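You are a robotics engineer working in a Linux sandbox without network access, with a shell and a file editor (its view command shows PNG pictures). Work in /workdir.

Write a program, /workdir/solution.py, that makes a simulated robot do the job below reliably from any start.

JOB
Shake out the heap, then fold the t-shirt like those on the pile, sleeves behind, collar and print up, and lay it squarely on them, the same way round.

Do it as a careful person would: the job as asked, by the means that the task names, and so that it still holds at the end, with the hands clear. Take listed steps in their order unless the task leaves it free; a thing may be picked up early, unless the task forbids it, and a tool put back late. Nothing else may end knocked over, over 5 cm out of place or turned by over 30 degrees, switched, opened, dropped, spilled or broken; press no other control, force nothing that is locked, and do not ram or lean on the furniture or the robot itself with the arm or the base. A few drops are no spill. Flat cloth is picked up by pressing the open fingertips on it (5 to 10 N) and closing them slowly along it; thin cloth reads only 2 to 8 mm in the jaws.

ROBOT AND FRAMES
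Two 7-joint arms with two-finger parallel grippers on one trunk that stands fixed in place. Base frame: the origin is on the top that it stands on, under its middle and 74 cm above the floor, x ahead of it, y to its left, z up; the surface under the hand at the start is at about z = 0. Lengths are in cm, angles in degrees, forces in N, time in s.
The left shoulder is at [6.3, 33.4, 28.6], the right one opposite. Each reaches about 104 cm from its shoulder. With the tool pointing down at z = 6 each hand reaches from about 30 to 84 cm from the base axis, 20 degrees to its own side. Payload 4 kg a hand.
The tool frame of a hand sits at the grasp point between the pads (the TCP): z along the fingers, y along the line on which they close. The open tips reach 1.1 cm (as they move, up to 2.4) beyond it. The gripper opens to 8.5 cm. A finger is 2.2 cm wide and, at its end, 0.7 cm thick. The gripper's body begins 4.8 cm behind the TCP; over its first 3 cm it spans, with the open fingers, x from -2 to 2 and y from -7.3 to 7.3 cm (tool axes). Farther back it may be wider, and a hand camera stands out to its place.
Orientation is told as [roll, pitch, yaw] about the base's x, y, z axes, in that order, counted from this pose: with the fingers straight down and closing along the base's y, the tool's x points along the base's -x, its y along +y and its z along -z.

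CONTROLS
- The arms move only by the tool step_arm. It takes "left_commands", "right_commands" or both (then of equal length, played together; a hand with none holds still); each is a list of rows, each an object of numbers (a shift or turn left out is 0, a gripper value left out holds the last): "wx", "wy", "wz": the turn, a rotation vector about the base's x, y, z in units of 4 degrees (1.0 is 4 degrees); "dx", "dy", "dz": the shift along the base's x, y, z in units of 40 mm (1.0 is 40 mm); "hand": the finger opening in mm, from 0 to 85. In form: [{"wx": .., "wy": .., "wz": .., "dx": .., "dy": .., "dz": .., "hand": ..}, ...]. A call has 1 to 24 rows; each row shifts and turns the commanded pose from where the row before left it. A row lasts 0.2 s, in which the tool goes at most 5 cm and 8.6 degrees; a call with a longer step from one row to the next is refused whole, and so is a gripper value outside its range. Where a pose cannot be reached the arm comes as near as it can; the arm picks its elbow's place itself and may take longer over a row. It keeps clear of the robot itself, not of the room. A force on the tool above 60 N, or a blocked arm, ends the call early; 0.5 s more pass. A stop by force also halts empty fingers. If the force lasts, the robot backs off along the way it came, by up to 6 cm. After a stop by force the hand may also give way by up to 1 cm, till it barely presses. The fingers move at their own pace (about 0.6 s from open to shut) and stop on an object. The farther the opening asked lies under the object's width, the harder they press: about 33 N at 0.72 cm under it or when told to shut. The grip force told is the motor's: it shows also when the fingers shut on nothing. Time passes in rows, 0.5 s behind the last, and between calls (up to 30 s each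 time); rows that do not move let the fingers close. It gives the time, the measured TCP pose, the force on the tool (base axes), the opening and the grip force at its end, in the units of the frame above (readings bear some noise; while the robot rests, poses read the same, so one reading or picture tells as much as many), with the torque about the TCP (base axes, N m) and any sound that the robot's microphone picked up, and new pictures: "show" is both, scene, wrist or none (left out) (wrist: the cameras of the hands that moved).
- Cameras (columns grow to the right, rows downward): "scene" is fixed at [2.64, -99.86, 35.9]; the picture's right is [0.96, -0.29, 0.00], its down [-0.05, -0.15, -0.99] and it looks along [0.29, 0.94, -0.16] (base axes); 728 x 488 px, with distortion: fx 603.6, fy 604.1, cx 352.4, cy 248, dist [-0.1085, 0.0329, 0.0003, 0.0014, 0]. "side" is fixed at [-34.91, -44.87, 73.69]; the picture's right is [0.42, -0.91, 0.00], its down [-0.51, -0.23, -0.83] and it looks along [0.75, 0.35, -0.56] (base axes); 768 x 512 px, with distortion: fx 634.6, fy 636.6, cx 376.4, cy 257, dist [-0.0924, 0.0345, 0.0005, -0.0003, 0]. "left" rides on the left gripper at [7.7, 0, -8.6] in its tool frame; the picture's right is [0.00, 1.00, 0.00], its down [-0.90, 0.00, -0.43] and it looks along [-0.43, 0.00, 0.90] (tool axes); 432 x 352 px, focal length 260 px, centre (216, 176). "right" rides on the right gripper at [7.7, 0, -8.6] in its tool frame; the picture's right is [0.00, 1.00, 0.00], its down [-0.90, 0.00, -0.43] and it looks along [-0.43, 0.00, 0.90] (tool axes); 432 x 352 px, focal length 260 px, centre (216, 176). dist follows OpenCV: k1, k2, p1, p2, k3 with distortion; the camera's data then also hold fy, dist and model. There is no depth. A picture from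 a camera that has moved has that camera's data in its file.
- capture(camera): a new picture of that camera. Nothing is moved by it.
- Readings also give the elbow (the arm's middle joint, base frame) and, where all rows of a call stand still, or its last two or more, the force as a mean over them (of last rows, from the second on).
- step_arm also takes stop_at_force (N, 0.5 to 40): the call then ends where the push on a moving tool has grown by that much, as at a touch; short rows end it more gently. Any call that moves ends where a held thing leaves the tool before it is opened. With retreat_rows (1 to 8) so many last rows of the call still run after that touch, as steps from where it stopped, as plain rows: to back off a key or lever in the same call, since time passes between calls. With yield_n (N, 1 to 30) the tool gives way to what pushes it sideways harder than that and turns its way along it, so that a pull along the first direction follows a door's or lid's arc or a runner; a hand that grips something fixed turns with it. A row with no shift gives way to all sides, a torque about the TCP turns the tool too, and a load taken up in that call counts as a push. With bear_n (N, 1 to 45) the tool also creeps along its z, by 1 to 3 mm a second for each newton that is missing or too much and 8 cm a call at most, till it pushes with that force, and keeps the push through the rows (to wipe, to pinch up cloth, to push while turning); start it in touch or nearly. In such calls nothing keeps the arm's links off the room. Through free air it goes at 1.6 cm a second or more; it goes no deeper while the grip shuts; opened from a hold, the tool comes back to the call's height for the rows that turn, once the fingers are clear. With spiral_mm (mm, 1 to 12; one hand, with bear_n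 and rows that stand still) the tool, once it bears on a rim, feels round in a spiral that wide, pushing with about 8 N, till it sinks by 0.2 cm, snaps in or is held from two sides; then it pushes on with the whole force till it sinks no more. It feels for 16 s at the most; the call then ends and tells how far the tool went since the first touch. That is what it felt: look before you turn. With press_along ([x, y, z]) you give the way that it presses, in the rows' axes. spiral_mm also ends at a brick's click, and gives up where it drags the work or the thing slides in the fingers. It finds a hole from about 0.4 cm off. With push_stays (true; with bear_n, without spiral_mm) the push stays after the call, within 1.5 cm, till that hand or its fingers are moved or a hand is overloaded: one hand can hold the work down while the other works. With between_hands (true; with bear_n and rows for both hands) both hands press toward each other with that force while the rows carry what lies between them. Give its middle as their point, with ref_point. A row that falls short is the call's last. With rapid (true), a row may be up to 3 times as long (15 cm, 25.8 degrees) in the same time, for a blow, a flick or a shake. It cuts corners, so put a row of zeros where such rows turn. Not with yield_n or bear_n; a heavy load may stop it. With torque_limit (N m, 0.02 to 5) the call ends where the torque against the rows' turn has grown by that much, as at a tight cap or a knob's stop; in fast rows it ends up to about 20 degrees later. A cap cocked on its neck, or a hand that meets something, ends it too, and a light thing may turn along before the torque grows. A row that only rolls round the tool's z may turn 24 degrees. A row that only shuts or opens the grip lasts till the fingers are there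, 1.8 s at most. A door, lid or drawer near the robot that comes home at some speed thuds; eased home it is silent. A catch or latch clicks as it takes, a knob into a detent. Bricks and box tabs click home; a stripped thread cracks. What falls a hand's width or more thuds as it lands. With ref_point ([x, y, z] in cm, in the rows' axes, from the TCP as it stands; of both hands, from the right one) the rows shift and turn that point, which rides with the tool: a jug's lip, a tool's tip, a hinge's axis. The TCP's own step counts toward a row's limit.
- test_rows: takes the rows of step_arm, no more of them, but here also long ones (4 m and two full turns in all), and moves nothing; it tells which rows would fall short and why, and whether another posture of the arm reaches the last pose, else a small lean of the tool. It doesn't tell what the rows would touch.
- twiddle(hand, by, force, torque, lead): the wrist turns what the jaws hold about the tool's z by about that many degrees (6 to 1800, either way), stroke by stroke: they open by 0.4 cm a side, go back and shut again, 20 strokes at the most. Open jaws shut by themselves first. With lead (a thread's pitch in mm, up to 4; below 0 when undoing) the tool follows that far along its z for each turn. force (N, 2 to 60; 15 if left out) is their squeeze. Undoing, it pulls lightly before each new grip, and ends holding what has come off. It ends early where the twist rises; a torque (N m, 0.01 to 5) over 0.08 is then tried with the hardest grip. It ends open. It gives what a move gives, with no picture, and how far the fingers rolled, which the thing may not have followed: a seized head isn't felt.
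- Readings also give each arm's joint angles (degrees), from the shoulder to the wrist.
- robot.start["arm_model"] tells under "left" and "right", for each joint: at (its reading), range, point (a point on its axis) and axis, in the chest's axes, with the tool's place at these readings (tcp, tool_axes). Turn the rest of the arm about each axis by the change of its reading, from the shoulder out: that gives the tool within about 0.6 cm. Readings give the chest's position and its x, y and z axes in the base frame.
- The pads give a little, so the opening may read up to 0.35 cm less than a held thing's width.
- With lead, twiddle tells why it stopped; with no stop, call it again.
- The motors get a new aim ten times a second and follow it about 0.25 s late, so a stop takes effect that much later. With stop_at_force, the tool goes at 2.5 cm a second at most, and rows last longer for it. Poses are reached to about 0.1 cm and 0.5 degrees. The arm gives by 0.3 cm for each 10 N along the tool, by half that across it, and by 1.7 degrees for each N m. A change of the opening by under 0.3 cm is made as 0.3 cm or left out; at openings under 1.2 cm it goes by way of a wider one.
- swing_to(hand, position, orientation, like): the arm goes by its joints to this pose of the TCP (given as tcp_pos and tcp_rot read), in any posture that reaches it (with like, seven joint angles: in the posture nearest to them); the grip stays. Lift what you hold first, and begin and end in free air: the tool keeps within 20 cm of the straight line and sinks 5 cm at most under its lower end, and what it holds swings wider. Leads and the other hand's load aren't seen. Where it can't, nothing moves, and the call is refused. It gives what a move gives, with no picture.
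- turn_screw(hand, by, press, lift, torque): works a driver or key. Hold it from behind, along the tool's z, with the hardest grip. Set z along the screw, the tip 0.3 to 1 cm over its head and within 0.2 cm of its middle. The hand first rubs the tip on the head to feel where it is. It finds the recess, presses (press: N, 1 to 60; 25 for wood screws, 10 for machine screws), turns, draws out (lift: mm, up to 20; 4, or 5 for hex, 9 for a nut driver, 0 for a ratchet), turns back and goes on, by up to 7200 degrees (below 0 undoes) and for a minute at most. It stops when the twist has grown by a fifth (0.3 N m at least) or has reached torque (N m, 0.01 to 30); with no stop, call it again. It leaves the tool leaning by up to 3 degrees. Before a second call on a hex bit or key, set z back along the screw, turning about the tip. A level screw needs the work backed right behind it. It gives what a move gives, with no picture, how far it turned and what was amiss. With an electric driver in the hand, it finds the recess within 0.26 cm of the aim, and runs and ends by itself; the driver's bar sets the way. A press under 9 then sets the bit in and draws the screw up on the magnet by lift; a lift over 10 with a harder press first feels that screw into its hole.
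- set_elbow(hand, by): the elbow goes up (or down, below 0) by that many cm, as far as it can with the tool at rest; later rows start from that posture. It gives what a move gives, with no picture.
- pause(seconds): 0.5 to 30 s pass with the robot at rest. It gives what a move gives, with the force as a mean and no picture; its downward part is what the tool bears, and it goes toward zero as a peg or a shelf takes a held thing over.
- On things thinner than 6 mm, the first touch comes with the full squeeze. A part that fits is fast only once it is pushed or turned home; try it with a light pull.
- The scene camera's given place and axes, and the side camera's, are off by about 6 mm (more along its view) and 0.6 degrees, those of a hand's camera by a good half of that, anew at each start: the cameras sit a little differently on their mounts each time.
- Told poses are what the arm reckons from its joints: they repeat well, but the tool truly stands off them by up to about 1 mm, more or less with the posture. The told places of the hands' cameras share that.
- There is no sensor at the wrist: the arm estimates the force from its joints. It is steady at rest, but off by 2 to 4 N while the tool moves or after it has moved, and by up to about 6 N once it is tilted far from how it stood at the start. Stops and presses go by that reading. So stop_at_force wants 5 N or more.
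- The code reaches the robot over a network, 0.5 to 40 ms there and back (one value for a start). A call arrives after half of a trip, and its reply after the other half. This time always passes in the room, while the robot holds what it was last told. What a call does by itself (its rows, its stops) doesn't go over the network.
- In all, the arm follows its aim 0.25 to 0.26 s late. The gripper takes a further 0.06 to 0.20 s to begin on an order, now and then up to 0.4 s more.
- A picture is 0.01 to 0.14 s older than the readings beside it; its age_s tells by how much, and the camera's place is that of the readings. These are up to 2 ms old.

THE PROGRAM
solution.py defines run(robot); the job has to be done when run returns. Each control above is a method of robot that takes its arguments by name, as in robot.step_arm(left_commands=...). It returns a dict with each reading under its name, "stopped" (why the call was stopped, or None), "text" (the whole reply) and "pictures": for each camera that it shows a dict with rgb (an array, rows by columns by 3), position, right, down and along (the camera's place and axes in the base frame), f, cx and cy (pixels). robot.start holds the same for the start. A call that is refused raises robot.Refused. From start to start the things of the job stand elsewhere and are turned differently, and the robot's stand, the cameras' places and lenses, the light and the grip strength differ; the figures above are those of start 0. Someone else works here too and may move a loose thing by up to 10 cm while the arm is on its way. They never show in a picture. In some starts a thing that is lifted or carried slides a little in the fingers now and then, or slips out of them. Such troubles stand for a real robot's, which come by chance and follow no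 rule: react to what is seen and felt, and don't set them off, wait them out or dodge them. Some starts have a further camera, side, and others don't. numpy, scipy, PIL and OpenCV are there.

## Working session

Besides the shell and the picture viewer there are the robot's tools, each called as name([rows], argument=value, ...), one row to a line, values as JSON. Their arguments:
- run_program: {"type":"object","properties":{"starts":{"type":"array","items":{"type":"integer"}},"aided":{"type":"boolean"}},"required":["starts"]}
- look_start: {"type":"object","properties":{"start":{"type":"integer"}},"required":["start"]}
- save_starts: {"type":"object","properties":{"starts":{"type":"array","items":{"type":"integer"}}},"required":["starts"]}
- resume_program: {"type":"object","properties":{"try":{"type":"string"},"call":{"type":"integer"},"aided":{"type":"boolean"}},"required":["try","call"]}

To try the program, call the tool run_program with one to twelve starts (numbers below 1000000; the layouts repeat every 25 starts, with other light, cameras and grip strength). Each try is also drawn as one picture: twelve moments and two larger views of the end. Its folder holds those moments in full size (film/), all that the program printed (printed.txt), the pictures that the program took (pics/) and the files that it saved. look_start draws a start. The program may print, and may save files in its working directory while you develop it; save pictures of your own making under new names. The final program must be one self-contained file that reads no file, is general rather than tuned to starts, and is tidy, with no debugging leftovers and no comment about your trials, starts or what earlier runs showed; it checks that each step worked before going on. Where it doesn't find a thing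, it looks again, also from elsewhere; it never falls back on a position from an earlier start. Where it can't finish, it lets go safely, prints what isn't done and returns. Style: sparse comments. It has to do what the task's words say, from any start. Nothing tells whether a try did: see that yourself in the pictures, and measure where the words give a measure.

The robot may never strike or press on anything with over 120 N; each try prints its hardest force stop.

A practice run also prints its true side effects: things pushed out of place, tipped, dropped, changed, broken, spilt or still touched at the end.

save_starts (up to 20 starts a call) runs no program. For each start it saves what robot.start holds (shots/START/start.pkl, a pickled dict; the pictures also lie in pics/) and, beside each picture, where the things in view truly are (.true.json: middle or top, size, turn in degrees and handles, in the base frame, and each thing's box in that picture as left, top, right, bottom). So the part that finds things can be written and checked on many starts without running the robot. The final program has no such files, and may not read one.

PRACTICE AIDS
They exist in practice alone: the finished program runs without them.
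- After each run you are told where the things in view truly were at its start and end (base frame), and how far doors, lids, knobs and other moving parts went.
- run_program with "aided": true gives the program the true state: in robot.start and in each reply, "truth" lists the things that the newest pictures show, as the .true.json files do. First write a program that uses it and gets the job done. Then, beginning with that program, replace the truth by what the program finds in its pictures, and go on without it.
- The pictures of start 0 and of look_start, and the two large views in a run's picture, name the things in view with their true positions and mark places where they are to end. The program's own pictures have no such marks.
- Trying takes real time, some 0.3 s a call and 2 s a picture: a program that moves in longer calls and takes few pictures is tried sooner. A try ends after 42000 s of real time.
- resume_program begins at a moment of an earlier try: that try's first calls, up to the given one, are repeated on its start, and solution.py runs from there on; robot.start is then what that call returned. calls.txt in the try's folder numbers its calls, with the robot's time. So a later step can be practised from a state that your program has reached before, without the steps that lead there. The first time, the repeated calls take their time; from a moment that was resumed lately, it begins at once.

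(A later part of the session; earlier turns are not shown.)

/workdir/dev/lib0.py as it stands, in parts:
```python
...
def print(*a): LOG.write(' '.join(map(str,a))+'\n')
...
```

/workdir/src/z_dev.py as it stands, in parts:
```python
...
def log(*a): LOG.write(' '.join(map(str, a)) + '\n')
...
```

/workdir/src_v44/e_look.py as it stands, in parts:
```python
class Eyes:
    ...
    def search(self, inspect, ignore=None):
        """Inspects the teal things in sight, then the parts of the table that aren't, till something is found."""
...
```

View /workdir/dev/a.png

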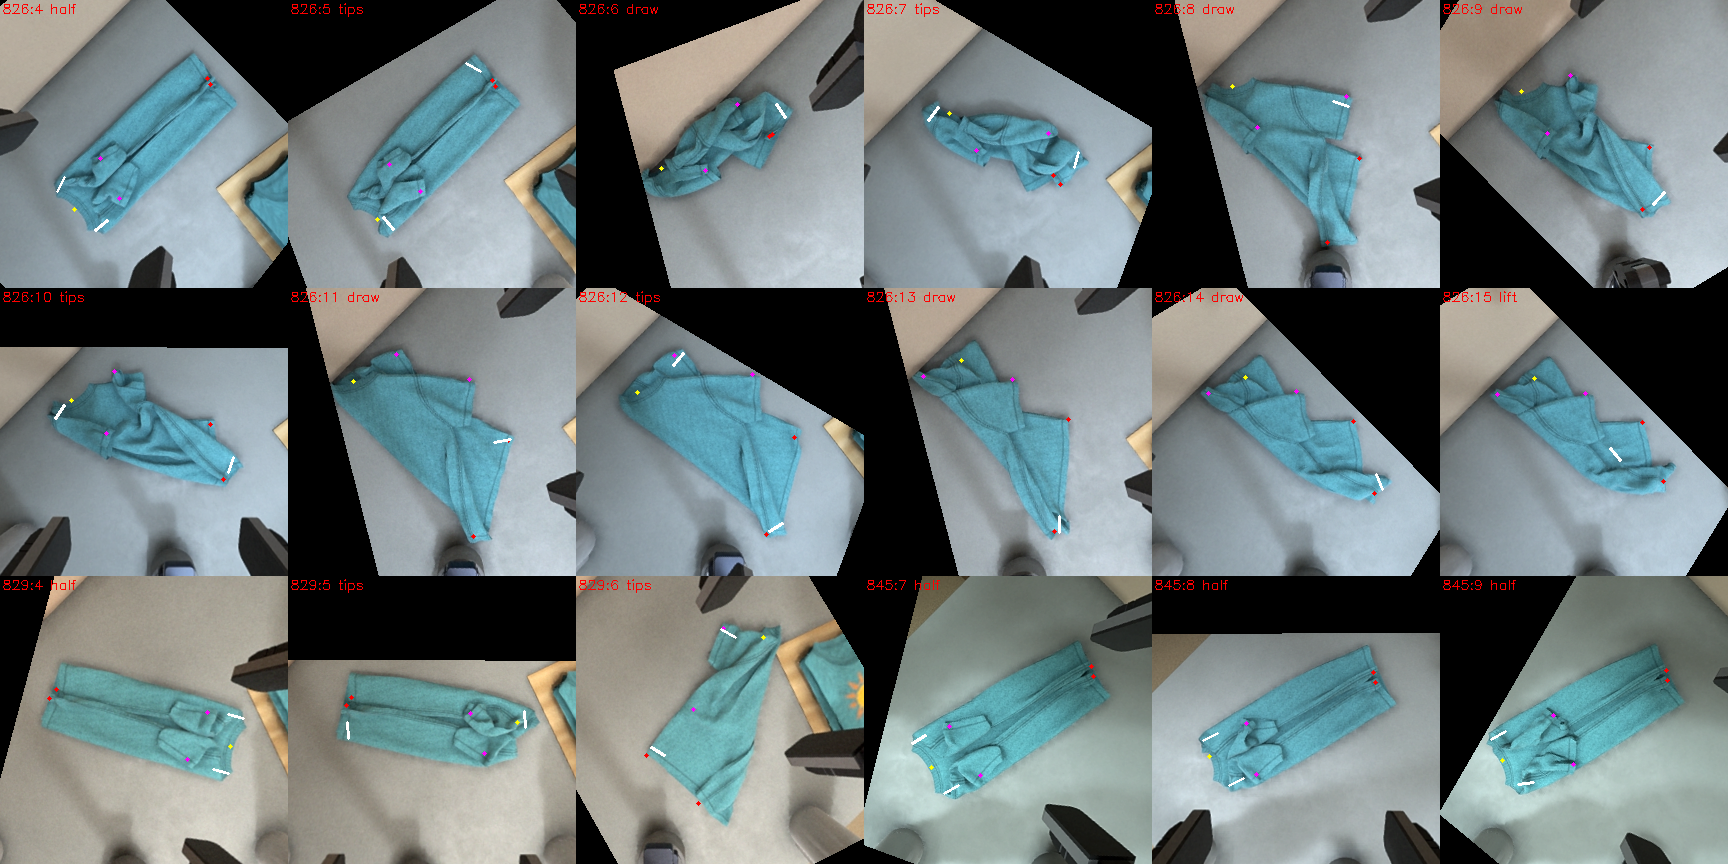

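```bash
cd /workdir && cat > dev/t25.py <<'E'
import glob,re,sys,numpy as np
for run in sys.argv[1:]:
    rows=[]
    for f in sorted(glob.glob(f'/workdir/runs/{run}_start*/log.txt')):
        L=[l for l in open(f) if l.startswith('#') and ' t=' in l]
        for i,l in enumerate(L):
            if 'step_arm/3' in l and '>pinch' in l and '>pinch' in L[i-1]:
                T=lambda s:float(re.search(r't=([\d.]+)',s)[1]);W=lambda s:[(float(a),float(b)) for a,b in re.findall(r' w([\d.]+)/([-\d.]+)',s)]
                Z=lambda s:[eval(x)[2] for x in re.findall(r' [lr] (\[[^]]*\])',s)];Fz=lambda s:[eval(x)[2] for x in re.findall(r' F(\[[^]]*\])',s)]
                nxt=next((m for m in L[i+1:] if 'step_arm' in m),l)
                rows.append((T(l)-T(L[i-1]),f.split('start')[1][:3],l.split()[0],l.split()[4].split('>')[0][:6],Z(L[i-1]),Fz(L[i-1]),Z(l),Fz(l),W(l),W(nxt),'left the' in nxt))
    d=np.array([r[0] for r in rows]);print(run,len(rows),'dur',np.percentile(d,[10,50,75,90,100]).round(1),'weak',sum(any(w[1]<12 for w in r[8]) for r in rows),'lost',sum(r[-1] for r in rows))
    for r in rows:
        if any(w[1]<12 for w in r[8]) or r[-1]: print('  %.1f'%r[0],*r[1:])
E
python3 dev/t25.py 041 043 044 045 | cut -c1-200
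```

```text
041 222 dur [1.5 2.3 5.9 5.9 6. ] weak 68 lost 1
  5.9 625 #206 <genex [3.2, 2.7] [9.2, -0.5] [3.4, 2.7] [7.3, 6.6] [(0.74, 3.8), (0.2, 34.3)] [(0.27, 32.5), (0.2, 35.0)] False
  5.9 625 #261 unfold [2.7, 2.7] [1.3, 4.0] [2.6, 2.8] [5.7, 6.5] [(0.39, 35.7), (0.74, 6.1)] [(0.39, 35.8), (0.66, 5.0)] False
  5.9 625 #325 unfold [2.8, 2.7] [4.9, 0.3] [2.9, 2.6] [5.9, 7.4] [(0.35, 35.8), (0.59, 4.1)] [(0.35, 35.4), (0.27, 36.2)] False
  5.9 625 #389 fold_c [2.8, 2.9] [2.4, 5.1] [2.8, 3.0] [7.9, 7.0] [(0.31, 35.6), (0.43, 3.6)] [(0.31, 35.7), (0.2, 35.9)] False
  5.9 627 #43 unfold [3.0] [8.2] [3.1] [7.6] [(0.68, 4.0)] [(0.36, 31.6)] False
  5.9 627 #129 fold_c [2.8, 2.8] [7.5, 5.6] [3.0, 2.9] [7.1, 7.4] [(0.65, 4.5), (0.2, 31.6)] [(0.32, 32.2), (0.2, 31.9)] False
  5.9 627 #337 unfold [2.7] [-0.5] [2.6] [6.8] [(0.65, 4.6)] [(0.6, 4.1)] False
  6.0 627 #387 fold [2.7, 2.7] [0.7, 0.4] [2.7, 2.6] [7.6, 5.8] [(0.72, 3.4), (0.32, 31.7)] [(0.43, 32.0), (0.32, 31.5)] False
  5.9 627 #403 unfold [2.6, 2.7] [-0.4, -0.8] [2.6, 2.7] [7.1, 6.6] [(0.48, 8.8), (0.43, 32.1)] [(0.48, 8.5), (0.4, 31.9)] False
  6.0 627 #459 <genex [2.7, 2.8] [1.3, 6.2] [2.8, 2.9] [5.5, 6.0] [(0.32, 31.9), (0.6, 7.0)] [(0.32, 31.4), (0.55, 5.1)] False
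  5.9 627 #507 <genex [2.8, 2.9] [-0.9, 3.7] [2.6, 2.9] [6.8, 7.4] [(0.53, 20.6), (0.79, 4.5)] [(0.48, 20.6), (0.36, 29.5)] False
  5.9 628 #58 <genex [2.7, 2.8] [0.3, 0.5] [2.6, 2.4] [6.4, 7.7] [(0.4, 26.6), (0.6, 5.9)] [(0.36, 26.1), (0.43, 27.2)] False
  6.0 628 #120 fold_c [2.9, 2.8] [5.0, 4.1] [3.0, 2.9] [7.2, 6.9] [(0.68, 2.7), (0.24, 17.0)] [(0.16, 23.6), (0.2, 17.1)] False
  5.9 628 #279 unfold [2.7, 2.8] [0.1, -0.5] [2.6, 2.7] [7.0, 7.0] [(0.6, 6.7), (0.4, 20.5)] [(0.53, 4.6), (0.36, 20.0)] False
  5.9 628 #368 step [2.8, 2.9] [6.6, 4.5] [3.0, 3.1] [6.7, 7.2] [(0.76, 8.3), (0.84, 14.8)] [(0.72, 8.0), (0.79, 13.8)] False
  5.9 628 #402 inspec [8.1] [2.0] [7.9] [6.9] [(0.43, 9.3)] [(0.4, 8.3)] False
  5.9 628 #427 <genex [2.8, 2.7] [1.7, 1.1] [2.8, 2.7] [6.9, 7.3] [(0.65, 22.1), (0.76, 4.0)] [(0.6, 21.7), (0.68, 3.0)] False
  5.9 628 #464 <genex [2.8, 2.7] [2.1, 1.3] [2.8, 2.7] [6.9, 7.0] [(0.79, 5.4), (0.43, 27.1)] [(0.43, 26.6), (0.43, 27.1)] False
  5.9 628 #481 <genex [2.8, 2.7] [2.1, -0.3] [2.8, 2.7] [7.5, 6.2] [(0.65, 19.9), (0.79, 3.7)] [(0.6, 20.3), (0.53, 24.9)] False
  5.9 632 #80 fold_s [2.7, 2.7] [3.0, -0.1] [2.8, 2.8] [7.3, 7.5] [(0.24, 43.8), (0.36, 8.3)] [(0.2, 43.7), (0.36, 7.7)] False
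  5.9 632 #95 fold_c [2.9, 2.8] [3.9, 2.4] [3.0, 2.8] [7.1, 7.4] [(0.64, 6.3), (0.2, 43.4)] [(0.28, 44.4), (0.2, 43.3)] False
  5.9 632 #223 inspec [7.6] [10.7] [7.8] [7.3] [(0.6, 4.6)] [(0.32, 43.9)] False
  5.9 632 #246 <genex [3.2, 2.8] [11.1, 4.2] [3.4, 2.8] [7.0, 7.0] [(0.8, 5.9), (0.32, 43.8)] [(0.4, 40.7), (0.32, 43.8)] False
  5.9 632 #302 <genex [2.8, 2.8] [0.1, 6.6] [2.6, 2.8] [7.9, 7.5] [(0.56, 4.9), (0.6, 16.9)] [(0.36, 43.8), (0.52, 44.1)] False
  5.9 632 #382 unfold [2.8] [5.3] [2.9] [6.7] [(0.64, 6.1)] [(0.6, 4.4)] False
  5.9 632 #395 <genex [3.0, 2.8] [9.4, 1.2] [3.2, 2.8] [7.3, 5.9] [(0.28, 44.2), (0.6, 4.8)] [(0.24, 43.7), (0.4, 44.4)] False
  5.9 632 #451 <genex [2.8, 2.8] [0.4, 6.3] [2.8, 2.9] [7.2, 8.0] [(0.4, 44.2), (0.64, 8.7)] [(0.4, 44.0), (0.6, 7.3)] False
  5.9 633 #30 unfold [2.8] [3.3] [2.8] [7.3] [(0.81, 2.4)] [(0.4, 23.2)] False
  5.9 633 #92 fold_s [2.7, 2.7] [-0.6, 0.4] [2.8, 2.6] [6.0, 7.4] [(0.36, 9.2), (0.33, 25.4)] [(0.36, 8.0), (0.33, 25.5)] False
  5.9 633 #437 <genex [2.7, 2.8] [0.4, 5.0] [2.7, 2.9] [7.2, 6.7] [(0.44, 6.5), (0.68, 22.7)] [(0.4, 6.8), (0.64, 22.0)] False
  5.9 633 #491 <genex [2.7, 2.7] [-1.4, 5.3] [2.7, 2.8] [7.0, 7.5] [(0.36, 25.7), (0.44, 5.8)] [(0.36, 25.6), (0.4, 5.1)] False
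  5.9 633 #525 <genex [2.7, 2.7] [-2.1, 4.1] [2.6, 2.8] [6.9, 7.7] [(0.33, 24.2), (0.72, 2.4)] [(0.33, 23.8), (0.36, 25.8)] False
  5.9 635 #69 fold_s [2.8, 2.8] [1.4, 1.1] [2.7, 2.6] [6.9, 6.8] [(0.41, 11.7), (0.32, 34.1)] [(0.41, 11.4), (0.32, 34.9)] False
  5.9 635 #96 fold_c [2.8, 2.8] [6.8, 2.1] [3.0, 2.8] [6.0, 7.0] [(0.23, 34.8), (0.32, 4.5)] [(0.23, 34.9), (0.2, 34.7)] False
  5.9 635 #198 <genex [2.8, 2.7] [3.5, 1.7] [2.8, 2.7] [7.2, 6.6] [(0.72, 4.7), (0.41, 3.4)] [(0.35, 34.4), (0.23, 34.6)] False
  5.9 635 #215 <genex [2.8, 2.7] [3.8, 4.1] [2.8, 2.8] [7.7, 9.3] [(0.23, 32.5), (0.49, 7.5)] [(0.23, 32.7), (0.49, 7.1)] False
  5.9 635 #231 unfold [2.7, 2.8] [4.9, 7.7] [2.8, 2.9] [6.5, 6.9] [(0.35, 34.5), (0.67, 5.7)] [(0.35, 34.7), (0.64, 4.7)] False
  5.9 635 #314 <genex [2.7, 2.7] [1.9, 0.7] [2.8, 2.7] [6.4, 6.9] [(0.64, 6.6), (0.41, 34.4)] [(0.55, 3.5), (0.41, 34.9)] False
  5.9 635 #352 fold_s [2.7, 2.7] [1.0, 0.0] [2.7, 2.6] [7.0, 6.9] [(0.49, 5.7), (0.32, 34.6)] [(0.49, 4.4), (0.32, 35.1)] False
  6.0 635 #383 fold_c [2.8, 2.7] [4.9, 2.2] [2.9, 2.8] [7.6, 7.9] [(0.29, 35.2), (0.72, 4.0)] [(0.29, 34.8), (0.35, 34.3)] False
  5.9 636 #60 unfold [2.8, 2.7] [-0.1, 0.6] [2.6, 2.6] [6.7, 7.0] [(0.32, 44.1), (0.6, 4.7)] [(0.28, 43.1), (0.28, 44.0)] False
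  5.9 638 #29 <genex [2.7, 2.7] [1.9, 2.1] [2.8, 2.8] [7.0, 7.4] [(0.36, 31.9), (0.67, 6.1)] [(0.31, 31.3), (0.59, 3.4)] False
  5.9 638 #91 fold_c [2.9, 2.8] [4.5, 3.3] [2.9, 2.8] [6.4, 7.5] [(0.67, 4.5), (0.0, 9.1)] [(3.47, 0.1), (3.47, 0.0)] False
  5.9 638 #206 <genex [3.0, 2.7] [10.1, 1.4] [3.1, 2.7] [7.5, 7.2] [(0.48, 6.2), (0.31, 19.2)] [(0.28, 32.4), (0.25, 31.4)] False
  5.9 638 #245 unfold [2.7, 2.7] [-0.1, 2.5] [2.7, 2.8] [7.0, 6.8] [(0.56, 4.8), (0.28, 32.1)] [(0.28, 32.0), (0.28, 31.7)] False
  5.9 638 #259 unfold [2.7, 2.8] [5.0, 1.9] [2.8, 2.9] [6.7, 6.0] [(0.45, 28.6), (0.59, 4.1)] [(0.45, 28.5), (0.31, 32.1)] False
  5.9 643 #30 <genex [2.7, 2.7] [1.9, 2.4] [2.8, 2.8] [7.2, 6.9] [(0.36, 24.7), (0.68, 3.2)] [(0.32, 24.8), (0.36, 25.1)] False
  5.9 643 #84 fold_s [2.7, 2.8] [2.0, -0.9] [2.6, 2.6] [5.4, 6.8] [(0.28, 9.7), (0.32, 24.9)] [(0.24, 10.0), (0.28, 24.7)] False
  2.2 643 #205 step [2.7, 2.8] [5.7, 5.7] [2.9, 3.1] [8.5, 8.2] [(0.76, 8.4), (0.84, 10.1)] [(0.76, 7.3), (0.76, 8.4)] False
  5.9 643 #239 inspec [8.0] [2.8] [7.9] [6.9] [(0.64, 5.6)] [(0.4, 24.9)] False
  6.0 643 #264 <genex [3.0, 2.7] [7.4, 0.1] [3.1, 2.6] [6.2, 6.0] [(0.4, 24.7), (0.44, 5.6)] [(0.4, 24.5), (0.4, 4.7)] False
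  6.0 643 #285 <genex [2.9, 2.7] [5.7, -0.5] [3.1, 2.6] [7.6, 6.5] [(0.88, 23.1), (0.72, 5.0)] [(0.76, 19.9), (0.6, 3.0)] False
  6.0 643 #304 <genex [2.6, 3.3] [0.8, 7.0] [2.6, 3.3] [7.2, 7.1] [(0.32, 22.4), (0.6, 4.2)] [(0.24, 20.6), (0.32, 24.5)] False
  5.9 643 #358 unfold [2.7, 2.7] [0.4, 1.5] [2.6, 2.7] [6.5, 7.0] [(0.52, 4.4), (0.72, 3.7)] [(0.32, 24.8), (0.36, 25.2)] False
  6.0 643 #431 fold_c [2.8, 2.8] [5.5, 5.5] [2.9, 2.9] [7.5, 6.7] [(0.36, 4.1), (0.52, 17.4)] [(0.2, 24.8), (0.48, 17.0)] False
  5.9 644 #263 unfold [2.7, 2.7] [-0.1, 1.6] [2.7, 2.7] [7.0, 6.5] [(0.4, 23.0), (0.64, 6.7)] [(0.4, 23.3), (0.48, 23.9)] False
  6.0 644 #317 <genex [2.7, 2.7] [-0.8, 0.9] [2.7, 2.7] [5.8, 6.9] [(0.48, 17.2), (0.72, 6.1)] [(0.48, 16.9), (0.68, 5.6)] False
  5.9 644 #349 <genex [2.7, 2.8] [-1.2, 0.4] [2.6, 2.7] [6.2, 8.0] [(0.36, 9.1), (0.68, 8.5)] [(0.36, 8.6), (0.68, 7.4)] False
  5.9 644 #382 unfold [2.7, 2.8] [-2.2, 4.0] [2.6, 2.9] [7.4, 6.9] [(0.36, 24.1), (0.28, 5.9)] [(0.36, 23.5), (0.24, 4.7)] False
  6.0 644 #402 unfold [2.7, 2.8] [-1.6, 3.2] [2.5, 2.8] [7.7, 7.3] [(0.68, 5.4), (0.08, 23.7)] [(0.6, 4.3), (0.0, 18.9)] True
  6.0 644 #422 <genex [2.7, 2.6] [-1.0, -0.3] [2.6, 2.6] [6.8, 7.2] [(0.4, 6.3), (0.8, 3.7)] [(0.32, 3.3), (0.4, 23.1)] False
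  5.9 644 #458 unfold [2.7, 2.7] [-1.5, 0.7] [2.5, 2.6] [7.0, 6.6] [(0.52, 4.8), (0.72, 3.7)] [(0.44, 3.6), (0.36, 23.5)] False
  5.9 649 #32 <genex [2.7, 2.8] [4.2, 4.2] [2.8, 2.8] [6.9, 6.9] [(0.67, 5.5), (0.44, 13.6)] [(0.41, 42.8), (0.44, 12.2)] False
  5.9 649 #64 fold_s [2.7, 2.7] [0.7, 0.8] [2.7, 2.6] [7.3, 6.9] [(0.37, 4.2), (0.22, 42.5)] [(0.22, 42.4), (0.22, 43.1)] False
  5.9 649 #108 <genex [3.0, 2.8] [8.9, 1.8] [3.2, 2.8] [7.1, 7.2] [(0.44, 41.8), (0.7, 6.2)] [(0.44, 40.8), (0.41, 42.8)] False
  6.0 649 #126 <genex [2.7, 2.7] [0.1, -0.3] [2.7, 2.7] [6.5, 6.9] [(0.78, 7.7), (0.37, 42.5)] [(0.41, 43.5), (0.37, 42.6)] False
  5.9 649 #188 fold_s [2.7, 2.7] [2.1, 1.0] [2.6, 2.6] [8.0, 7.1] [(0.22, 11.6), (0.33, 41.1)] [(0.22, 10.9), (0.33, 40.8)] False
  5.9 649 #523 <genex [3.3, 2.8] [14.2, 5.4] [3.6, 2.9] [6.9, 7.0] [(0.7, 9.9), (0.67, 5.2)] [(0.59, 5.5), (0.33, 42.7)] False
043 222 dur [1.5 2.3 5.9 5.9 6.5] weak 69 lost 2
  6.0 700 #45 <genex [2.7, 2.7] [3.9, -0.5] [2.8, 2.7] [6.2, 7.2] [(0.52, 4.4), (0.44, 25.0)] [(0.44, 3.3), (0.44, 25.2)] False
  5.9 700 #245 unfold [2.7] [0.4] [2.7] [6.7] [(0.72, 2.9)] [(0.44, 24.6)] False
  5.9 700 #264 <genex [2.8, 2.6] [5.8, -0.1] [3.0, 2.6] [6.7, 7.2] [(0.4, 17.5), (0.68, 7.5)] [(0.36, 17.1), (0.64, 6.4)] False
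  5.9 700 #286 unfold [2.7, 2.8] [0.9, 0.0] [2.7, 2.7] [6.2, 7.0] [(0.48, 3.9), (0.68, 8.1)] [(0.44, 2.5), (0.56, 3.3)] False
  5.9 700 #304 unfold [2.7, 2.7] [1.6, 1.2] [2.6, 2.8] [7.1, 6.6] [(0.56, 2.9), (0.36, 24.8)] [(0.32, 25.4), (0.32, 24.7)] False
  5.9 700 #407 fold_c [2.9, 2.7] [6.2, 2.5] [3.0, 2.8] [7.1, 5.9] [(0.64, 4.3), (0.28, 19.7)] [(0.4, 24.5), (0.28, 19.0)] False
  2.0 700 #453 step [2.9, 2.9] [8.7, 6.7] [3.1, 3.2] [7.5, 9.1] [(0.88, 7.5), (0.84, 24.7)] [(0.8, 5.4), (0.76, 24.3)] False
  5.9 700 #534 inspec [8.0] [1.1] [7.7] [7.0] [(0.72, 4.7)] [(0.36, 24.5)] False
  5.9 700 #580 <genex [2.9, 2.7] [6.2, -1.6] [3.0, 2.5] [6.7, 6.8] [(0.56, 3.3), (0.36, 9.5)] [(0.0, 20.1), (0.36, 8.5)] True
  5.9 700 #695 fold_s [2.7, 2.7] [2.5, 0.6] [2.8, 2.6] [6.9, 7.0] [(0.28, 24.8), (0.4, 7.6)] [(0.28, 25.1), (0.36, 7.1)] False
  5.9 700 #713 fold_s [2.9, 2.7] [8.2, 0.4] [3.0, 2.6] [6.9, 8.9] [(0.4, 25.0), (0.36, 2.7)] [(0.4, 25.1), (0.36, 2.4)] False
  5.9 700 #733 fold_c [2.9, 2.8] [4.8, 2.6] [3.0, 2.8] [7.0, 6.8] [(0.52, 6.0), (0.0, 8.6)] [(3.52, 0.0), (3.48, 0.0)] False
  5.9 700 #751 fold_c [2.9, 2.7] [6.1, 6.9] [3.0, 2.9] [7.2, 7.3] [(0.8, 6.2), (0.32, 5.4)] [(0.4, 24.3), (0.2, 3.4)] False
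  5.9 701 #97 fold_c [2.8, 2.8] [4.2, 4.5] [2.9, 2.9] [6.6, 7.3] [(0.24, 19.8), (0.65, 7.0)] [(0.19, 19.9), (0.35, 29.8)] False
  5.9 702 #285 <genex [2.8, 2.7] [3.0, 0.1] [2.9, 2.6] [6.6, 7.1] [(0.71, 9.9), (0.27, 42.5)] [(0.68, 8.5), (0.27, 42.5)] False
  6.0 702 #343 unfold [2.6, 2.7] [1.2, 1.5] [2.7, 2.6] [6.9, 7.8] [(0.56, 7.0), (0.27, 42.6)] [(0.32, 42.6), (0.27, 42.3)] False
  5.9 702 #414 <genex [2.7, 2.8] [2.1, 1.8] [2.8, 2.8] [6.8, 7.1] [(0.68, 13.9), (0.27, 10.2)] [(0.65, 12.5), (0.24, 9.6)] False
  5.9 703 #59 unfold [2.7, 2.7] [0.3, 0.3] [2.6, 2.6] [6.3, 7.0] [(0.28, 31.8), (0.37, 10.2)] [(0.28, 31.7), (0.37, 9.1)] False
  5.9 708 #38 unfold [2.8] [2.7] [2.9] [7.2] [(0.44, 9.7)] [(0.44, 9.6)] False
  5.9 708 #52 <genex [2.8, 2.7] [1.1, -0.1] [2.8, 2.6] [7.1, 6.6] [(0.28, 33.6), (0.64, 5.4)] [(0.28, 34.1), (0.64, 4.8)] False
  5.9 708 #70 unfold [2.7, 2.7] [0.5, 1.3] [2.6, 2.6] [8.5, 6.6] [(0.32, 34.5), (0.64, 4.1)] [(0.32, 33.9), (0.32, 34.0)] False
  5.9 708 #122 fold_c [2.9, 2.8] [4.4, 0.2] [2.9, 2.9] [7.0, 6.9] [(0.21, 32.2), (0.64, 4.0)] [(0.21, 32.5), (0.28, 33.6)] False
  2.4 708 #182 step [2.7, 2.8] [6.3, 6.1] [2.8, 3.0] [6.4, 7.1] [(0.69, 7.5), (0.37, 33.4)] [(3.47, 0.0), (3.52, 0.0)] False
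  2.0 708 #229 step [2.6, 2.9] [3.6, 4.4] [2.8, 3.1] [6.6, 8.5] [(0.71, 9.1), (0.64, 34.2)] [(0.71, 9.0), (0.6, 33.8)] False
  5.9 709 #51 <genex [2.7, 2.7] [0.8, 0.7] [2.7, 2.7] [6.9, 6.8] [(0.44, 2.7), (0.75, 3.7)] [(0.33, 31.6), (0.36, 30.8)] False
  6.0 709 #99 fold_s [2.7, 2.7] [1.9, -0.4] [2.7, 2.6] [6.9, 7.0] [(0.33, 24.7), (0.72, 3.9)] [(0.33, 24.8), (0.33, 30.4)] False
  6.0 709 #117 fold_c [2.8, 2.8] [5.6, 3.7] [2.9, 2.9] [7.6, 7.3] [(0.4, 7.6), (0.33, 27.3)] [(0.36, 6.2), (0.33, 26.5)] False
  5.9 709 #223 inspec [8.2] [0.2] [8.0] [6.8] [(0.6, 5.8)] [(0.52, 4.2)] False
  5.9 709 #287 unfold [2.7, 2.6] [2.4, -0.7] [2.8, 2.6] [7.0, 6.7] [(0.4, 31.9), (0.4, 7.5)] [(0.36, 31.9), (0.4, 7.4)] False
  6.0 709 #306 <genex [2.7, 2.6] [1.0, -1.2] [2.6, 2.6] [7.0, 5.7] [(0.4, 31.5), (0.68, 3.6)] [(0.4, 31.3), (0.4, 31.7)] False
  6.0 709 #343 <genex [2.8, 2.6] [4.0, 1.0] [2.8, 2.6] [6.5, 6.8] [(0.6, 3.2), (0.48, 6.6)] [(0.33, 32.1), (0.4, 4.6)] False
  5.9 709 #368 unfold [2.7, 2.7] [-0.3, 4.0] [2.6, 2.8] [5.4, 6.5] [(0.68, 5.5), (0.29, 32.0)] [(0.36, 31.9), (0.29, 31.7)] False
  5.9 709 #533 inspec [7.9] [7.5] [8.0] [7.1] [(0.81, 3.2)] [(0.33, 25.7)] False
  5.9 709 #603 unfold [2.6, 2.8] [2.7, 4.5] [2.7, 2.9] [7.2, 6.4] [(0.6, 4.2), (0.72, 5.6)] [(0.36, 32.0), (0.44, 31.8)] False
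  5.9 709 #638 fold_s [2.8, 2.6] [1.4, 1.4] [2.8, 2.6] [6.6, 6.9] [(0.6, 7.2), (0.23, 32.0)] [(0.56, 6.0), (0.23, 31.7)] False
  6.0 709 #789 <genex [3.1, 2.8] [8.1, 1.2] [3.2, 2.8] [6.7, 7.0] [(0.88, 7.9), (0.85, 4.9)] [(0.48, 31.8), (0.44, 29.0)] False
  6.0 709 #854 <genex [2.8, 2.8] [1.6, 4.8] [2.7, 2.9] [7.0, 6.2] [(0.44, 31.8), (0.68, 11.2)] [(0.44, 31.7), (0.64, 10.5)] False
  5.9 709 #1019 fold_s [2.7, 2.8] [1.5, -2.8] [2.6, 2.6] [7.6, 6.5] [(0.4, 7.5), (0.29, 31.7)] [(0.4, 8.0), (0.29, 31.9)] False
  5.9 709 #1172 <genex [3.0, 2.8] [9.8, -1.5] [3.3, 2.6] [7.1, 7.3] [(0.68, 19.7), (0.64, 4.3)] [(0.6, 17.6), (0.44, 31.4)] False
  5.9 709 #1207 unfold [2.7, 2.7] [1.2, 1.7] [2.6, 2.8] [6.9, 4.9] [(0.44, 3.3), (0.33, 31.0)] [(0.33, 32.1), (0.29, 32.0)] False
  6.0 710 #76 fold_s [2.6, 2.7] [0.4, 3.0] [2.6, 2.7] [6.7, 8.0] [(0.36, 29.1), (0.48, 6.0)] [(0.36, 29.7), (0.41, 3.3)] False
  6.0 710 #3722 step [2.9, 2.7] [8.2, 3.2] [3.2, 2.8] [7.1, 7.0] [(0.79, 21.7), (0.77, 10.2)] [(0.79, 21.7), (0.72, 10.2)] False
  6.0 710 #6062 step [2.9, 2.6] [9.0, 4.2] [3.2, 2.7] [6.9, 7.8] [(0.84, 28.6), (0.41, 4.0)] [(0.79, 28.1), (0.41, 3.7)] False
  6.0 710 #6768 <genex [2.8, 3.1] [0.0, 13.6] [2.8, 3.7] [6.9, 7.0] [(0.29, 23.1), (0.41, 11.2)] [(0.29, 22.8), (0.36, 10.2)] False
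  5.9 710 #8440 unfold [2.6, 2.9] [-0.2, 10.0] [2.6, 2.8] [6.9, 6.5] [(0.36, 29.3), (0.6, 5.2)] [(0.36, 29.4), (0.55, 3.6)] False
  5.9 712 #123 <genex [2.7, 2.7] [1.0, 0.4] [2.7, 2.6] [7.6, 7.4] [(0.43, 41.9), (0.47, 4.9)] [(0.43, 41.5), (0.43, 4.1)] False
  5.9 714 #34 <genex [2.8, 2.7] [2.7, 1.8] [2.8, 2.6] [5.5, 7.0] [(0.64, 5.3), (0.48, 27.1)] [(0.6, 3.7), (0.48, 26.9)] False
  5.9 714 #78 unfold [2.7, 2.8] [-0.7, 0.4] [2.6, 2.6] [7.8, 8.0] [(0.69, 3.9), (0.6, 2.6)] [(0.36, 27.0), (0.36, 27.0)] False
  5.9 714 #124 fold_c [2.8, 2.9] [2.0, 7.5] [2.9, 3.0] [7.1, 5.5] [(0.88, 4.0), (0.32, 17.2)] [(0.0, 20.5), (0.32, 16.7)] True
  5.9 714 #143 <genex [2.8, 3.1] [1.9, 9.8] [2.8, 3.3] [7.5, 6.8] [(0.52, 3.6), (0.43, 26.9)] [(0.24, 26.8), (0.43, 26.8)] False
  5.9 714 #205 <genex [2.7, 2.7] [0.4, 2.7] [2.6, 2.6] [7.4, 7.2] [(0.41, 24.2), (0.88, 6.3)] [(0.41, 24.3), (0.8, 4.5)] False
  5.9 714 #229 <genex [2.7, 2.7] [0.1, 4.5] [2.7, 2.8] [7.2, 7.6] [(0.52, 6.1), (0.28, 26.6)] [(0.43, 3.9), (0.28, 26.7)] False
  5.9 714 #291 fold_c [2.9, 2.9] [4.4, 7.2] [3.0, 3.0] [7.1, 7.5] [(0.69, 2.8), (0.64, 5.4)] [(0.24, 24.7), (0.56, 3.6)] False
  5.9 714 #374 inspec [8.6] [1.7] [7.9] [6.1] [(0.64, 2.7)] [(0.24, 27.2)] False
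  6.0 714 #405 <genex [2.9, 2.7] [3.8, 3.4] [2.9, 2.8] [7.0, 5.7] [(0.52, 20.1), (0.71, 4.8)] [(0.48, 17.5), (0.69, 3.3)] False
  5.9 714 #422 unfold [3.1, 2.7] [10.8, 2.8] [3.4, 2.8] [7.6, 7.2] [(0.32, 27.0), (0.41, 4.3)] [(0.28, 26.5), (0.41, 3.0)] False
  5.9 714 #484 <genex [2.7, 2.7] [4.3, 0.4] [2.8, 2.6] [7.1, 7.0] [(0.76, 3.9), (0.36, 26.5)] [(0.48, 26.8), (0.36, 26.4)] False
  5.9 714 #522 <genex [2.8, 2.6] [2.9, 5.3] [2.8, 2.7] [7.1, 7.1] [(0.84, 3.9), (0.32, 27.0)] [(0.52, 24.8), (0.32, 26.4)] False
  5.9 714 #559 <genex [2.7, 2.6] [1.8, 0.5] [2.7, 2.7] [7.4, 6.3] [(0.76, 4.1), (0.28, 27.0)] [(0.43, 26.6), (0.28, 26.8)] False
  5.9 714 #614 <genex [2.7, 2.7] [1.0, 2.3] [2.7, 2.6] [7.0, 6.3] [(0.8, 6.8), (0.32, 26.7)] [(0.71, 4.9), (0.32, 26.8)] False
  5.9 714 #750 <genex [2.9, 2.8] [6.5, 1.8] [3.1, 2.7] [7.3, 7.3] [(0.28, 5.9), (0.32, 8.6)] [(0.24, 5.2), (0.32, 8.6)] False
  6.0 714 #813 <genex [2.7, 2.9] [0.5, 9.8] [2.7, 3.1] [6.5, 7.0] [(0.69, 3.0), (0.48, 4.9)] [(0.32, 26.3), (0.43, 2.7)] False
  5.9 714 #887 unfold [2.7, 2.8] [0.9, 2.2] [2.7, 2.6] [6.4, 6.3] [(0.69, 3.0), (0.32, 26.9)] [(0.36, 27.1), (0.32, 27.2)] False
  5.9 714 #928 unfold [2.7, 2.7] [-0.4, 2.2] [2.6, 2.7] [6.9, 7.8] [(0.41, 26.2), (0.8, 2.8)] [(0.36, 26.9), (0.32, 23.3)] False
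  6.0 718 #62 unfold [2.6, 2.7] [-0.6, 0.3] [2.6, 2.6] [7.0, 7.4] [(0.32, 43.6), (0.58, 4.6)] [(0.32, 43.5), (0.35, 43.4)] False
  5.9 719 #51 <genex [2.7, 2.7] [4.0, 1.8] [2.8, 2.6] [7.1, 6.8] [(0.31, 34.4), (0.64, 4.8)] [(0.31, 34.0), (0.39, 33.8)] False
  2.1 719 #171 step [2.7, 2.9] [8.1, 6.3] [3.0, 3.2] [6.5, 8.1] [(0.84, 10.9), (0.64, 33.9)] [(0.81, 9.4), (0.64, 34.0)] False
  5.9 724 #31 <genex [2.8, 2.8] [7.2, 0.7] [2.8, 2.8] [7.1, 7.5] [(0.79, 3.8), (0.41, 24.7)] [(0.36, 24.5), (0.36, 24.0)] False
  5.9 724 #81 fold_s [2.8, 2.8] [0.9, -2.1] [2.7, 2.6] [6.9, 6.3] [(0.41, 5.9), (0.31, 25.4)] [(0.36, 5.4), (0.31, 24.9)] False
044 90 dur [1.5 2.3 5.9 5.9 6. ] weak 29 lost 0
  5.9 800 #44 <genex [2.8, 2.8] [4.5, 1.3] [2.9, 2.7] [6.8, 6.4] [(0.49, 8.3), (0.65, 4.1)] [(0.46, 7.3), (0.34, 40.9)] False
  5.9 800 #160 step [2.9, 2.8] [9.2, 3.6] [3.1, 3.0] [7.9, 6.6] [(0.72, 11.0), (0.57, 40.7)] [(0.68, 10.1), (0.53, 41.4)] False
  5.9 800 #206 step [2.8, 2.9] [6.3, 4.6] [3.0, 3.1] [6.8, 7.0] [(0.76, 6.4), (0.65, 33.7)] [(0.76, 6.1), (0.65, 32.3)] False
  5.9 801 #64 unfold [2.7, 2.6] [-0.4, 1.7] [2.6, 2.6] [7.8, 6.8] [(0.65, 5.1), (0.32, 32.6)] [(0.32, 34.0), (0.32, 32.2)] False
  5.9 802 #50 <genex [2.8, 2.7] [7.2, -0.7] [2.9, 2.6] [7.2, 6.9] [(0.69, 7.3), (0.37, 40.7)] [(0.64, 5.2), (0.37, 41.3)] False
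  5.9 802 #108 turn_o [2.7, 2.7] [2.1, 1.1] [2.6, 2.8] [6.9, 6.9] [(0.37, 10.3), (0.23, 40.6)] [(0.32, 10.0), (0.23, 41.2)] False
  6.0 809 #43 <genex [2.8, 2.7] [0.5, 2.6] [2.8, 2.7] [6.5, 6.2] [(0.31, 23.8), (0.78, 4.8)] [(0.31, 24.1), (0.68, 2.9)] False
  5.9 809 #180 step [2.7, 2.8] [2.7, 7.5] [2.9, 3.0] [6.6, 6.9] [(0.68, 9.6), (0.68, 13.8)] [(0.68, 8.9), (0.65, 13.3)] False
  6.0 810 #114 <genex [2.8, 2.7] [0.2, 3.5] [2.7, 2.8] [6.9, 7.2] [(0.52, 3.9), (0.36, 34.4)] [(0.36, 34.1), (0.36, 33.3)] False
  5.9 810 #170 unfold [2.7, 2.7] [0.3, -0.3] [2.6, 2.6] [7.3, 6.8] [(0.28, 33.9), (0.64, 4.9)] [(0.28, 34.1), (0.32, 33.9)] False
  5.9 810 #225 turn_o [2.8, 2.7] [2.3, 2.8] [2.9, 2.8] [7.2, 7.1] [(0.68, 7.1), (0.76, 4.2)] [(0.6, 4.2), (0.32, 32.3)] False
  5.9 812 #46 <genex [2.7, 2.7] [2.9, 4.6] [2.7, 2.8] [7.0, 6.7] [(0.43, 44.9), (0.43, 5.3)] [(0.43, 45.1), (0.43, 5.6)] False
  2.1 812 #280 step [2.8, 2.8] [6.7, 2.4] [3.1, 2.8] [8.6, 8.7] [(0.81, 11.5), (0.51, 44.8)] [(0.76, 11.2), (0.49, 45.0)] False
  6.0 814 #66 unfold [2.7, 2.6] [-0.2, 2.0] [2.6, 2.7] [6.8, 7.0] [(0.33, 39.7), (0.48, 8.3)] [(0.33, 40.0), (0.44, 6.8)] False
  5.9 814 #97 turn_o [2.7, 2.8] [0.8, 1.0] [2.6, 2.8] [6.9, 6.7] [(0.24, 39.8), (0.48, 4.7)] [(0.24, 40.3), (0.48, 4.4)] False
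  5.9 814 #114 turn_o [2.9, 2.9] [1.3, 6.9] [3.0, 3.0] [6.9, 8.2] [(0.2, 39.9), (0.59, 6.1)] [(0.2, 40.0), (0.55, 4.5)] False
  5.9 814 #157 step [2.7, 2.9] [3.3, 7.0] [2.9, 3.2] [7.5, 6.7] [(0.84, 6.0), (0.73, 16.2)] [(0.79, 5.4), (0.68, 15.9)] False
  5.9 815 #39 <genex [2.7, 2.9] [1.7, 7.6] [2.7, 3.0] [6.1, 6.6] [(0.72, 2.9), (0.53, 24.9)] [(0.43, 24.4), (0.48, 25.6)] False
  5.9 815 #57 unfold [2.8, 2.6] [0.5, 0.8] [2.6, 2.6] [6.9, 6.0] [(0.41, 8.2), (0.72, 4.8)] [(0.41, 8.9), (0.41, 24.4)] False
  5.9 815 #91 turn_o [2.7, 2.8] [0.3, -1.0] [2.6, 2.8] [8.2, 9.5] [(0.41, 6.0), (0.31, 25.1)] [(0.41, 5.5), (0.31, 24.5)] False
  5.9 817 #31 <genex [2.7, 2.8] [-0.7, 3.2] [2.8, 2.8] [7.6, 6.6] [(0.52, 10.0), (0.41, 41.4)] [(0.48, 8.6), (0.41, 42.1)] False
  5.9 817 #69 turn_o [2.7, 2.7] [0.5, 0.9] [2.8, 2.6] [7.2, 6.7] [(0.48, 7.0), (0.33, 42.3)] [(0.44, 6.7), (0.3, 41.5)] False
  5.9 820 #42 unfold [2.8] [3.3] [2.8] [7.0] [(0.59, 2.5)] [(0.35, 29.8)] False
  5.9 820 #60 unfold [2.7, 2.7] [1.6, -2.7] [2.8, 2.6] [7.4, 7.5] [(0.33, 29.5), (0.55, 3.7)] [(0.29, 29.3), (0.33, 29.3)] False
  5.9 820 #99 fold [2.7, 2.7] [2.1, 0.9] [2.6, 2.8] [7.0, 7.0] [(0.44, 5.1), (0.29, 24.3)] [(0.44, 4.2), (0.29, 23.6)] False
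  5.9 820 #153 turn_o [2.8, 2.9] [6.3, 1.9] [3.0, 3.0] [7.0, 6.9] [(0.29, 29.7), (0.68, 3.5)] [(0.29, 30.6), (0.29, 28.8)] False
  5.9 822 #37 unfold [2.8] [1.9] [2.9] [8.0] [(0.51, 7.3)] [(0.48, 4.6)] False
  6.0 822 #106 turn_o [2.7, 2.6] [1.7, 1.6] [2.6, 2.6] [5.1, 7.8] [(0.37, 5.6), (0.27, 41.6)] [(0.37, 5.8), (0.24, 41.3)] False
  6.0 822 #176 step [2.8, 2.8] [2.8, 2.8] [2.9, 2.9] [7.1, 7.0] [(0.71, 30.0), (0.82, 8.0)] [(0.71, 28.9), (0.71, 4.8)] False
045 141 dur [1.5 2.5 5.9 6.  6. ] weak 52 lost 5
  6.0 826 #50 <genex [2.7, 2.8] [2.1, 3.4] [2.8, 2.8] [6.9, 6.7] [(0.31, 30.9), (0.73, 4.2)] [(0.31, 31.3), (0.36, 30.2)] False
  5.9 826 #122 turn_o [2.9, 2.9] [5.3, 4.4] [2.9, 2.9] [5.9, 7.3] [(0.2, 30.1), (0.64, 3.6)] [(0.2, 29.7), (0.0, 16.2)] True
  6.0 826 #143 <genex [2.8, 2.8] [2.9, 3.1] [2.8, 2.9] [7.1, 6.9] [(0.67, 26.6), (0.64, 3.3)] [(0.64, 26.8), (0.0, 20.3)] True
  5.9 826 #181 <genex [2.9, 2.7] [5.9, 1.9] [3.0, 2.7] [7.0, 6.7] [(0.67, 3.0), (0.64, 8.8)] [(0.28, 31.0), (0.48, 31.1)] False
  6.0 826 #210 unfold [2.7] [0.6] [2.6] [6.9] [(0.59, 4.9)] [(0.36, 30.4)] False
  6.0 826 #237 <genex [2.8, 2.8] [3.6, 1.5] [2.8, 2.8] [6.7, 6.7] [(0.67, 6.8), (0.36, 26.3)] [(0.59, 5.3), (0.31, 26.1)] False
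  6.0 826 #274 <genex [2.8, 2.8] [1.6, 1.7] [2.8, 2.7] [5.7, 6.8] [(0.64, 4.5), (0.59, 5.0)] [(0.59, 3.9), (0.56, 3.9)] False
  5.9 826 #293 unfold [2.8] [4.9] [2.9] [6.9] [(0.45, 3.3)] [(0.25, 30.8)] False
  6.0 826 #303 unfold [2.7] [0.4] [2.6] [6.0] [(0.73, 4.3)] [(0.45, 30.8)] False
  6.0 829 #32 <genex [2.8, 2.8] [4.0, 0.5] [2.9, 2.7] [7.1, 7.0] [(0.61, 5.6), (0.4, 25.1)] [(0.53, 2.6), (0.36, 25.1)] False
  1.5 829 #101 turn_o [2.9, 2.9] [5.8, 3.5] [3.0, 2.9] [6.9, 7.2] [(0.17, 25.2), (0.17, 25.2)] [(0.0, 19.0), (0.17, 25.1)] True
  5.9 829 #122 <genex [2.8, 2.8] [4.4, 1.6] [2.8, 2.8] [6.9, 6.9] [(0.27, 24.4), (0.44, 8.2)] [(0.23, 24.9), (0.4, 7.6)] False
  5.9 829 #144 <genex [2.6, 2.8] [1.9, 0.4] [2.7, 2.7] [5.9, 7.9] [(0.32, 23.8), (0.44, 7.7)] [(0.32, 23.0), (0.44, 7.0)] False
  6.0 829 #178 unfold [2.8, 2.8] [1.9, 1.8] [2.8, 2.8] [7.1, 6.5] [(0.71, 3.7), (0.36, 25.2)] [(0.44, 25.9), (0.36, 24.9)] False
  5.9 829 #214 turn_o [2.7, 2.7] [3.5, 0.4] [2.8, 2.6] [7.1, 7.9] [(0.27, 24.9), (0.76, 3.1)] [(0.27, 24.9), (0.0, 18.1)] True
  5.9 829 #233 turn_o [2.7, 2.7] [2.2, 1.5] [2.8, 2.7] [6.7, 7.9] [(0.76, 2.4), (0.32, 25.1)] [(0.44, 23.2), (0.32, 25.3)] False
  5.9 830 #34 unfold [2.9] [6.1] [3.0] [8.2] [(0.64, 5.4)] [(0.43, 40.8)] False
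  5.9 830 #122 turn_o [2.9, 2.9] [4.1, 4.8] [2.9, 3.0] [7.3, 7.0] [(0.35, 4.5), (0.35, 40.7)] [(0.2, 40.9), (0.32, 40.8)] False
  5.9 831 #97 turn_o [2.7, 2.8] [2.0, -1.3] [2.7, 2.8] [6.4, 7.4] [(0.52, 2.5), (0.32, 26.9)] [(0.36, 26.8), (0.32, 27.2)] False
  5.9 831 #114 turn_o [2.9, 2.8] [5.8, 4.0] [3.0, 2.9] [7.1, 7.3] [(0.24, 26.9), (0.48, 6.8)] [(0.24, 26.7), (0.4, 5.0)] False
  5.9 832 #31 <genex [2.8, 2.7] [6.3, 6.8] [2.9, 2.9] [7.2, 6.3] [(0.68, 4.1), (0.36, 33.8)] [(0.36, 33.7), (0.36, 33.8)] False
  6.0 833 #238 take_o [8.3] [2.3] [7.7] [6.6] [(0.64, 7.5)] [(0.35, 43.1)] False
  5.9 833 #269 <genex [2.8, 2.8] [3.0, 1.6] [2.8, 2.9] [6.6, 6.0] [(0.35, 35.3), (0.44, 9.4)] [(0.35, 35.3), (0.4, 7.9)] False
  6.0 833 #286 <genex [2.7, 2.7] [1.2, 1.0] [2.6, 2.7] [6.3, 6.2] [(0.53, 5.6), (0.33, 42.9)] [(0.35, 42.7), (0.33, 42.9)] False
  5.9 833 #303 <genex [2.6, 2.7] [0.7, 2.2] [2.6, 2.6] [6.2, 7.8] [(0.64, 5.3), (0.33, 42.9)] [(0.4, 42.9), (0.33, 42.5)] False
  5.9 833 #400 <genex [2.8, 2.9] [1.9, 3.8] [2.8, 3.0] [5.4, 7.1] [(0.35, 43.0), (0.55, 5.3)] [(0.33, 42.5), (0.29, 42.9)] False
  5.9 833 #446 unfold [2.8, 2.6] [1.6, 0.0] [2.8, 2.6] [6.9, 6.4] [(0.35, 9.8), (0.29, 42.6)] [(0.35, 8.9), (0.29, 42.7)] False
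  5.9 833 #465 unfold [2.7, 2.9] [1.4, 5.9] [2.6, 3.0] [7.0, 6.3] [(0.68, 7.0), (0.4, 42.9)] [(0.68, 6.4), (0.4, 42.9)] False
  5.9 836 #56 <genex [2.8, 2.7] [6.5, -0.7] [2.9, 2.6] [6.2, 8.0] [(0.55, 4.5), (0.6, 7.9)] [(0.33, 36.3), (0.55, 4.8)] False
  5.9 840 #226 <genex [2.7, 2.8] [-0.2, 4.4] [2.8, 2.9] [7.0, 6.7] [(0.76, 5.7), (0.72, 5.4)] [(0.4, 37.7), (0.32, 37.8)] False
  5.9 840 #245 <genex [2.8, 2.7] [-0.9, 1.1] [2.7, 2.7] [7.0, 7.5] [(0.68, 4.5), (0.28, 37.5)] [(0.36, 38.1), (0.28, 38.5)] False
  5.9 840 #284 unfold [2.7, 2.8] [-1.3, 2.9] [2.7, 2.9] [8.0, 6.1] [(0.44, 7.1), (0.64, 4.6)] [(0.44, 6.4), (0.32, 38.0)] False
  5.9 840 #338 turn_o [2.7, 2.8] [-0.9, 0.7] [2.6, 2.8] [6.5, 6.8] [(0.44, 4.5), (0.2, 37.6)] [(0.28, 37.7), (0.2, 37.1)] False
  5.9 843 #198 take_o [7.9] [4.0] [7.7] [7.1] [(0.63, 6.6)] [(0.26, 39.5)] False
  6.0 843 #286 <genex [2.8, 2.7] [3.1, 1.0] [2.8, 2.6] [7.1, 7.6] [(0.63, 7.4), (0.4, 39.8)] [(0.59, 5.1), (0.4, 40.3)] False
  5.9 843 #339 <genex [2.7, 2.8] [0.5, 3.5] [2.7, 2.8] [6.6, 7.0] [(0.56, 5.5), (0.43, 40.0)] [(0.53, 4.4), (0.4, 39.8)] False
  5.9 843 #358 <genex [2.7, 2.7] [1.2, 2.5] [2.8, 2.8] [6.5, 7.1] [(0.33, 40.3), (0.69, 8.1)] [(0.33, 39.8), (0.63, 4.8)] False
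  6.0 843 #379 <genex [2.8, 2.8] [-0.7, 3.7] [2.6, 2.8] [6.0, 7.1] [(0.2, 31.8), (0.53, 4.4)] [(0.2, 31.0), (0.33, 40.2)] False
  6.0 843 #396 <genex [2.7, 2.8] [0.1, 3.2] [2.7, 2.8] [6.9, 7.3] [(0.26, 39.4), (0.56, 6.1)] [(0.23, 39.8), (0.53, 4.9)] False
  5.9 843 #412 unfold [2.7] [1.0] [2.6] [6.7] [(0.43, 8.6)] [(0.4, 7.8)] False
  5.9 843 #426 <genex [3.1, 2.7] [6.2, 1.2] [3.1, 2.7] [6.5, 8.0] [(0.26, 34.3), (0.69, 7.2)] [(0.23, 32.8), (0.59, 4.7)] False
  6.0 843 #462 unfold [2.7, 2.9] [0.0, 4.0] [2.7, 3.0] [8.3, 7.6] [(0.76, 7.0), (0.26, 39.5)] [(0.69, 5.0), (0.26, 40.0)] False
  5.9 843 #487 <genex [2.9, 2.7] [6.1, 2.1] [3.0, 2.7] [8.3, 7.0] [(0.73, 7.3), (0.63, 6.3)] [(0.4, 39.2), (0.4, 39.4)] False
  5.9 843 #512 <genex [2.6, 2.7] [0.3, 2.6] [2.6, 2.8] [6.9, 6.7] [(0.53, 8.9), (0.4, 39.6)] [(0.49, 7.7), (0.4, 39.6)] False
  6.0 845 #39 unfold [2.8] [4.5] [2.9] [7.8] [(0.68, 2.2)] [(0.4, 22.2)] False
  6.0 845 #77 <genex [2.7, 2.7] [1.8, 0.6] [2.6, 2.6] [8.5, 7.4] [(0.44, 3.0), (0.56, 2.0)] [(0.4, 3.0), (0.36, 22.9)] False
  5.9 845 #151 turn_o [2.8, 2.7] [1.4, 0.5] [2.7, 2.6] [7.3, 7.2] [(0.48, 5.9), (0.32, 23.2)] [(0.44, 4.6), (0.32, 22.5)] False
  5.9 845 #171 turn_o [2.9, 2.8] [6.5, 3.5] [3.0, 3.0] [7.9, 6.8] [(0.24, 22.8), (0.64, 3.7)] [(0.2, 22.4), (0.0, 17.3)] True
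  5.9 845 #195 turn_o [2.9, 2.9] [6.4, 3.2] [3.0, 3.0] [7.2, 8.0] [(0.48, 22.9), (0.52, 5.5)] [(0.44, 23.4), (0.36, 2.0)] False
  5.9 845 #211 turn_o [2.9, 2.9] [8.4, 3.4] [3.0, 2.9] [6.8, 6.8] [(0.28, 10.5), (0.52, 15.9)] [(0.28, 10.4), (0.48, 14.2)] False
  2.1 845 #258 step [2.8, 2.9] [8.7, 6.5] [3.0, 3.1] [6.7, 7.2] [(0.8, 11.2), (0.84, 7.0)] [(0.8, 11.3), (0.8, 6.0)] False
  5.9 848 #35 <genex [2.8, 2.6] [3.0, 1.6] [2.9, 2.7] [7.0, 7.0] [(0.6, 5.3), (0.48, 33.9)] [(0.36, 33.7), (0.48, 34.0)] False
  5.9 848 #94 turn_o [2.7, 2.7] [0.1, 4.2] [2.6, 2.8] [6.7, 7.4] [(0.24, 34.0), (0.24, 7.9)] [(0.24, 34.1), (0.24, 7.9)] False
```

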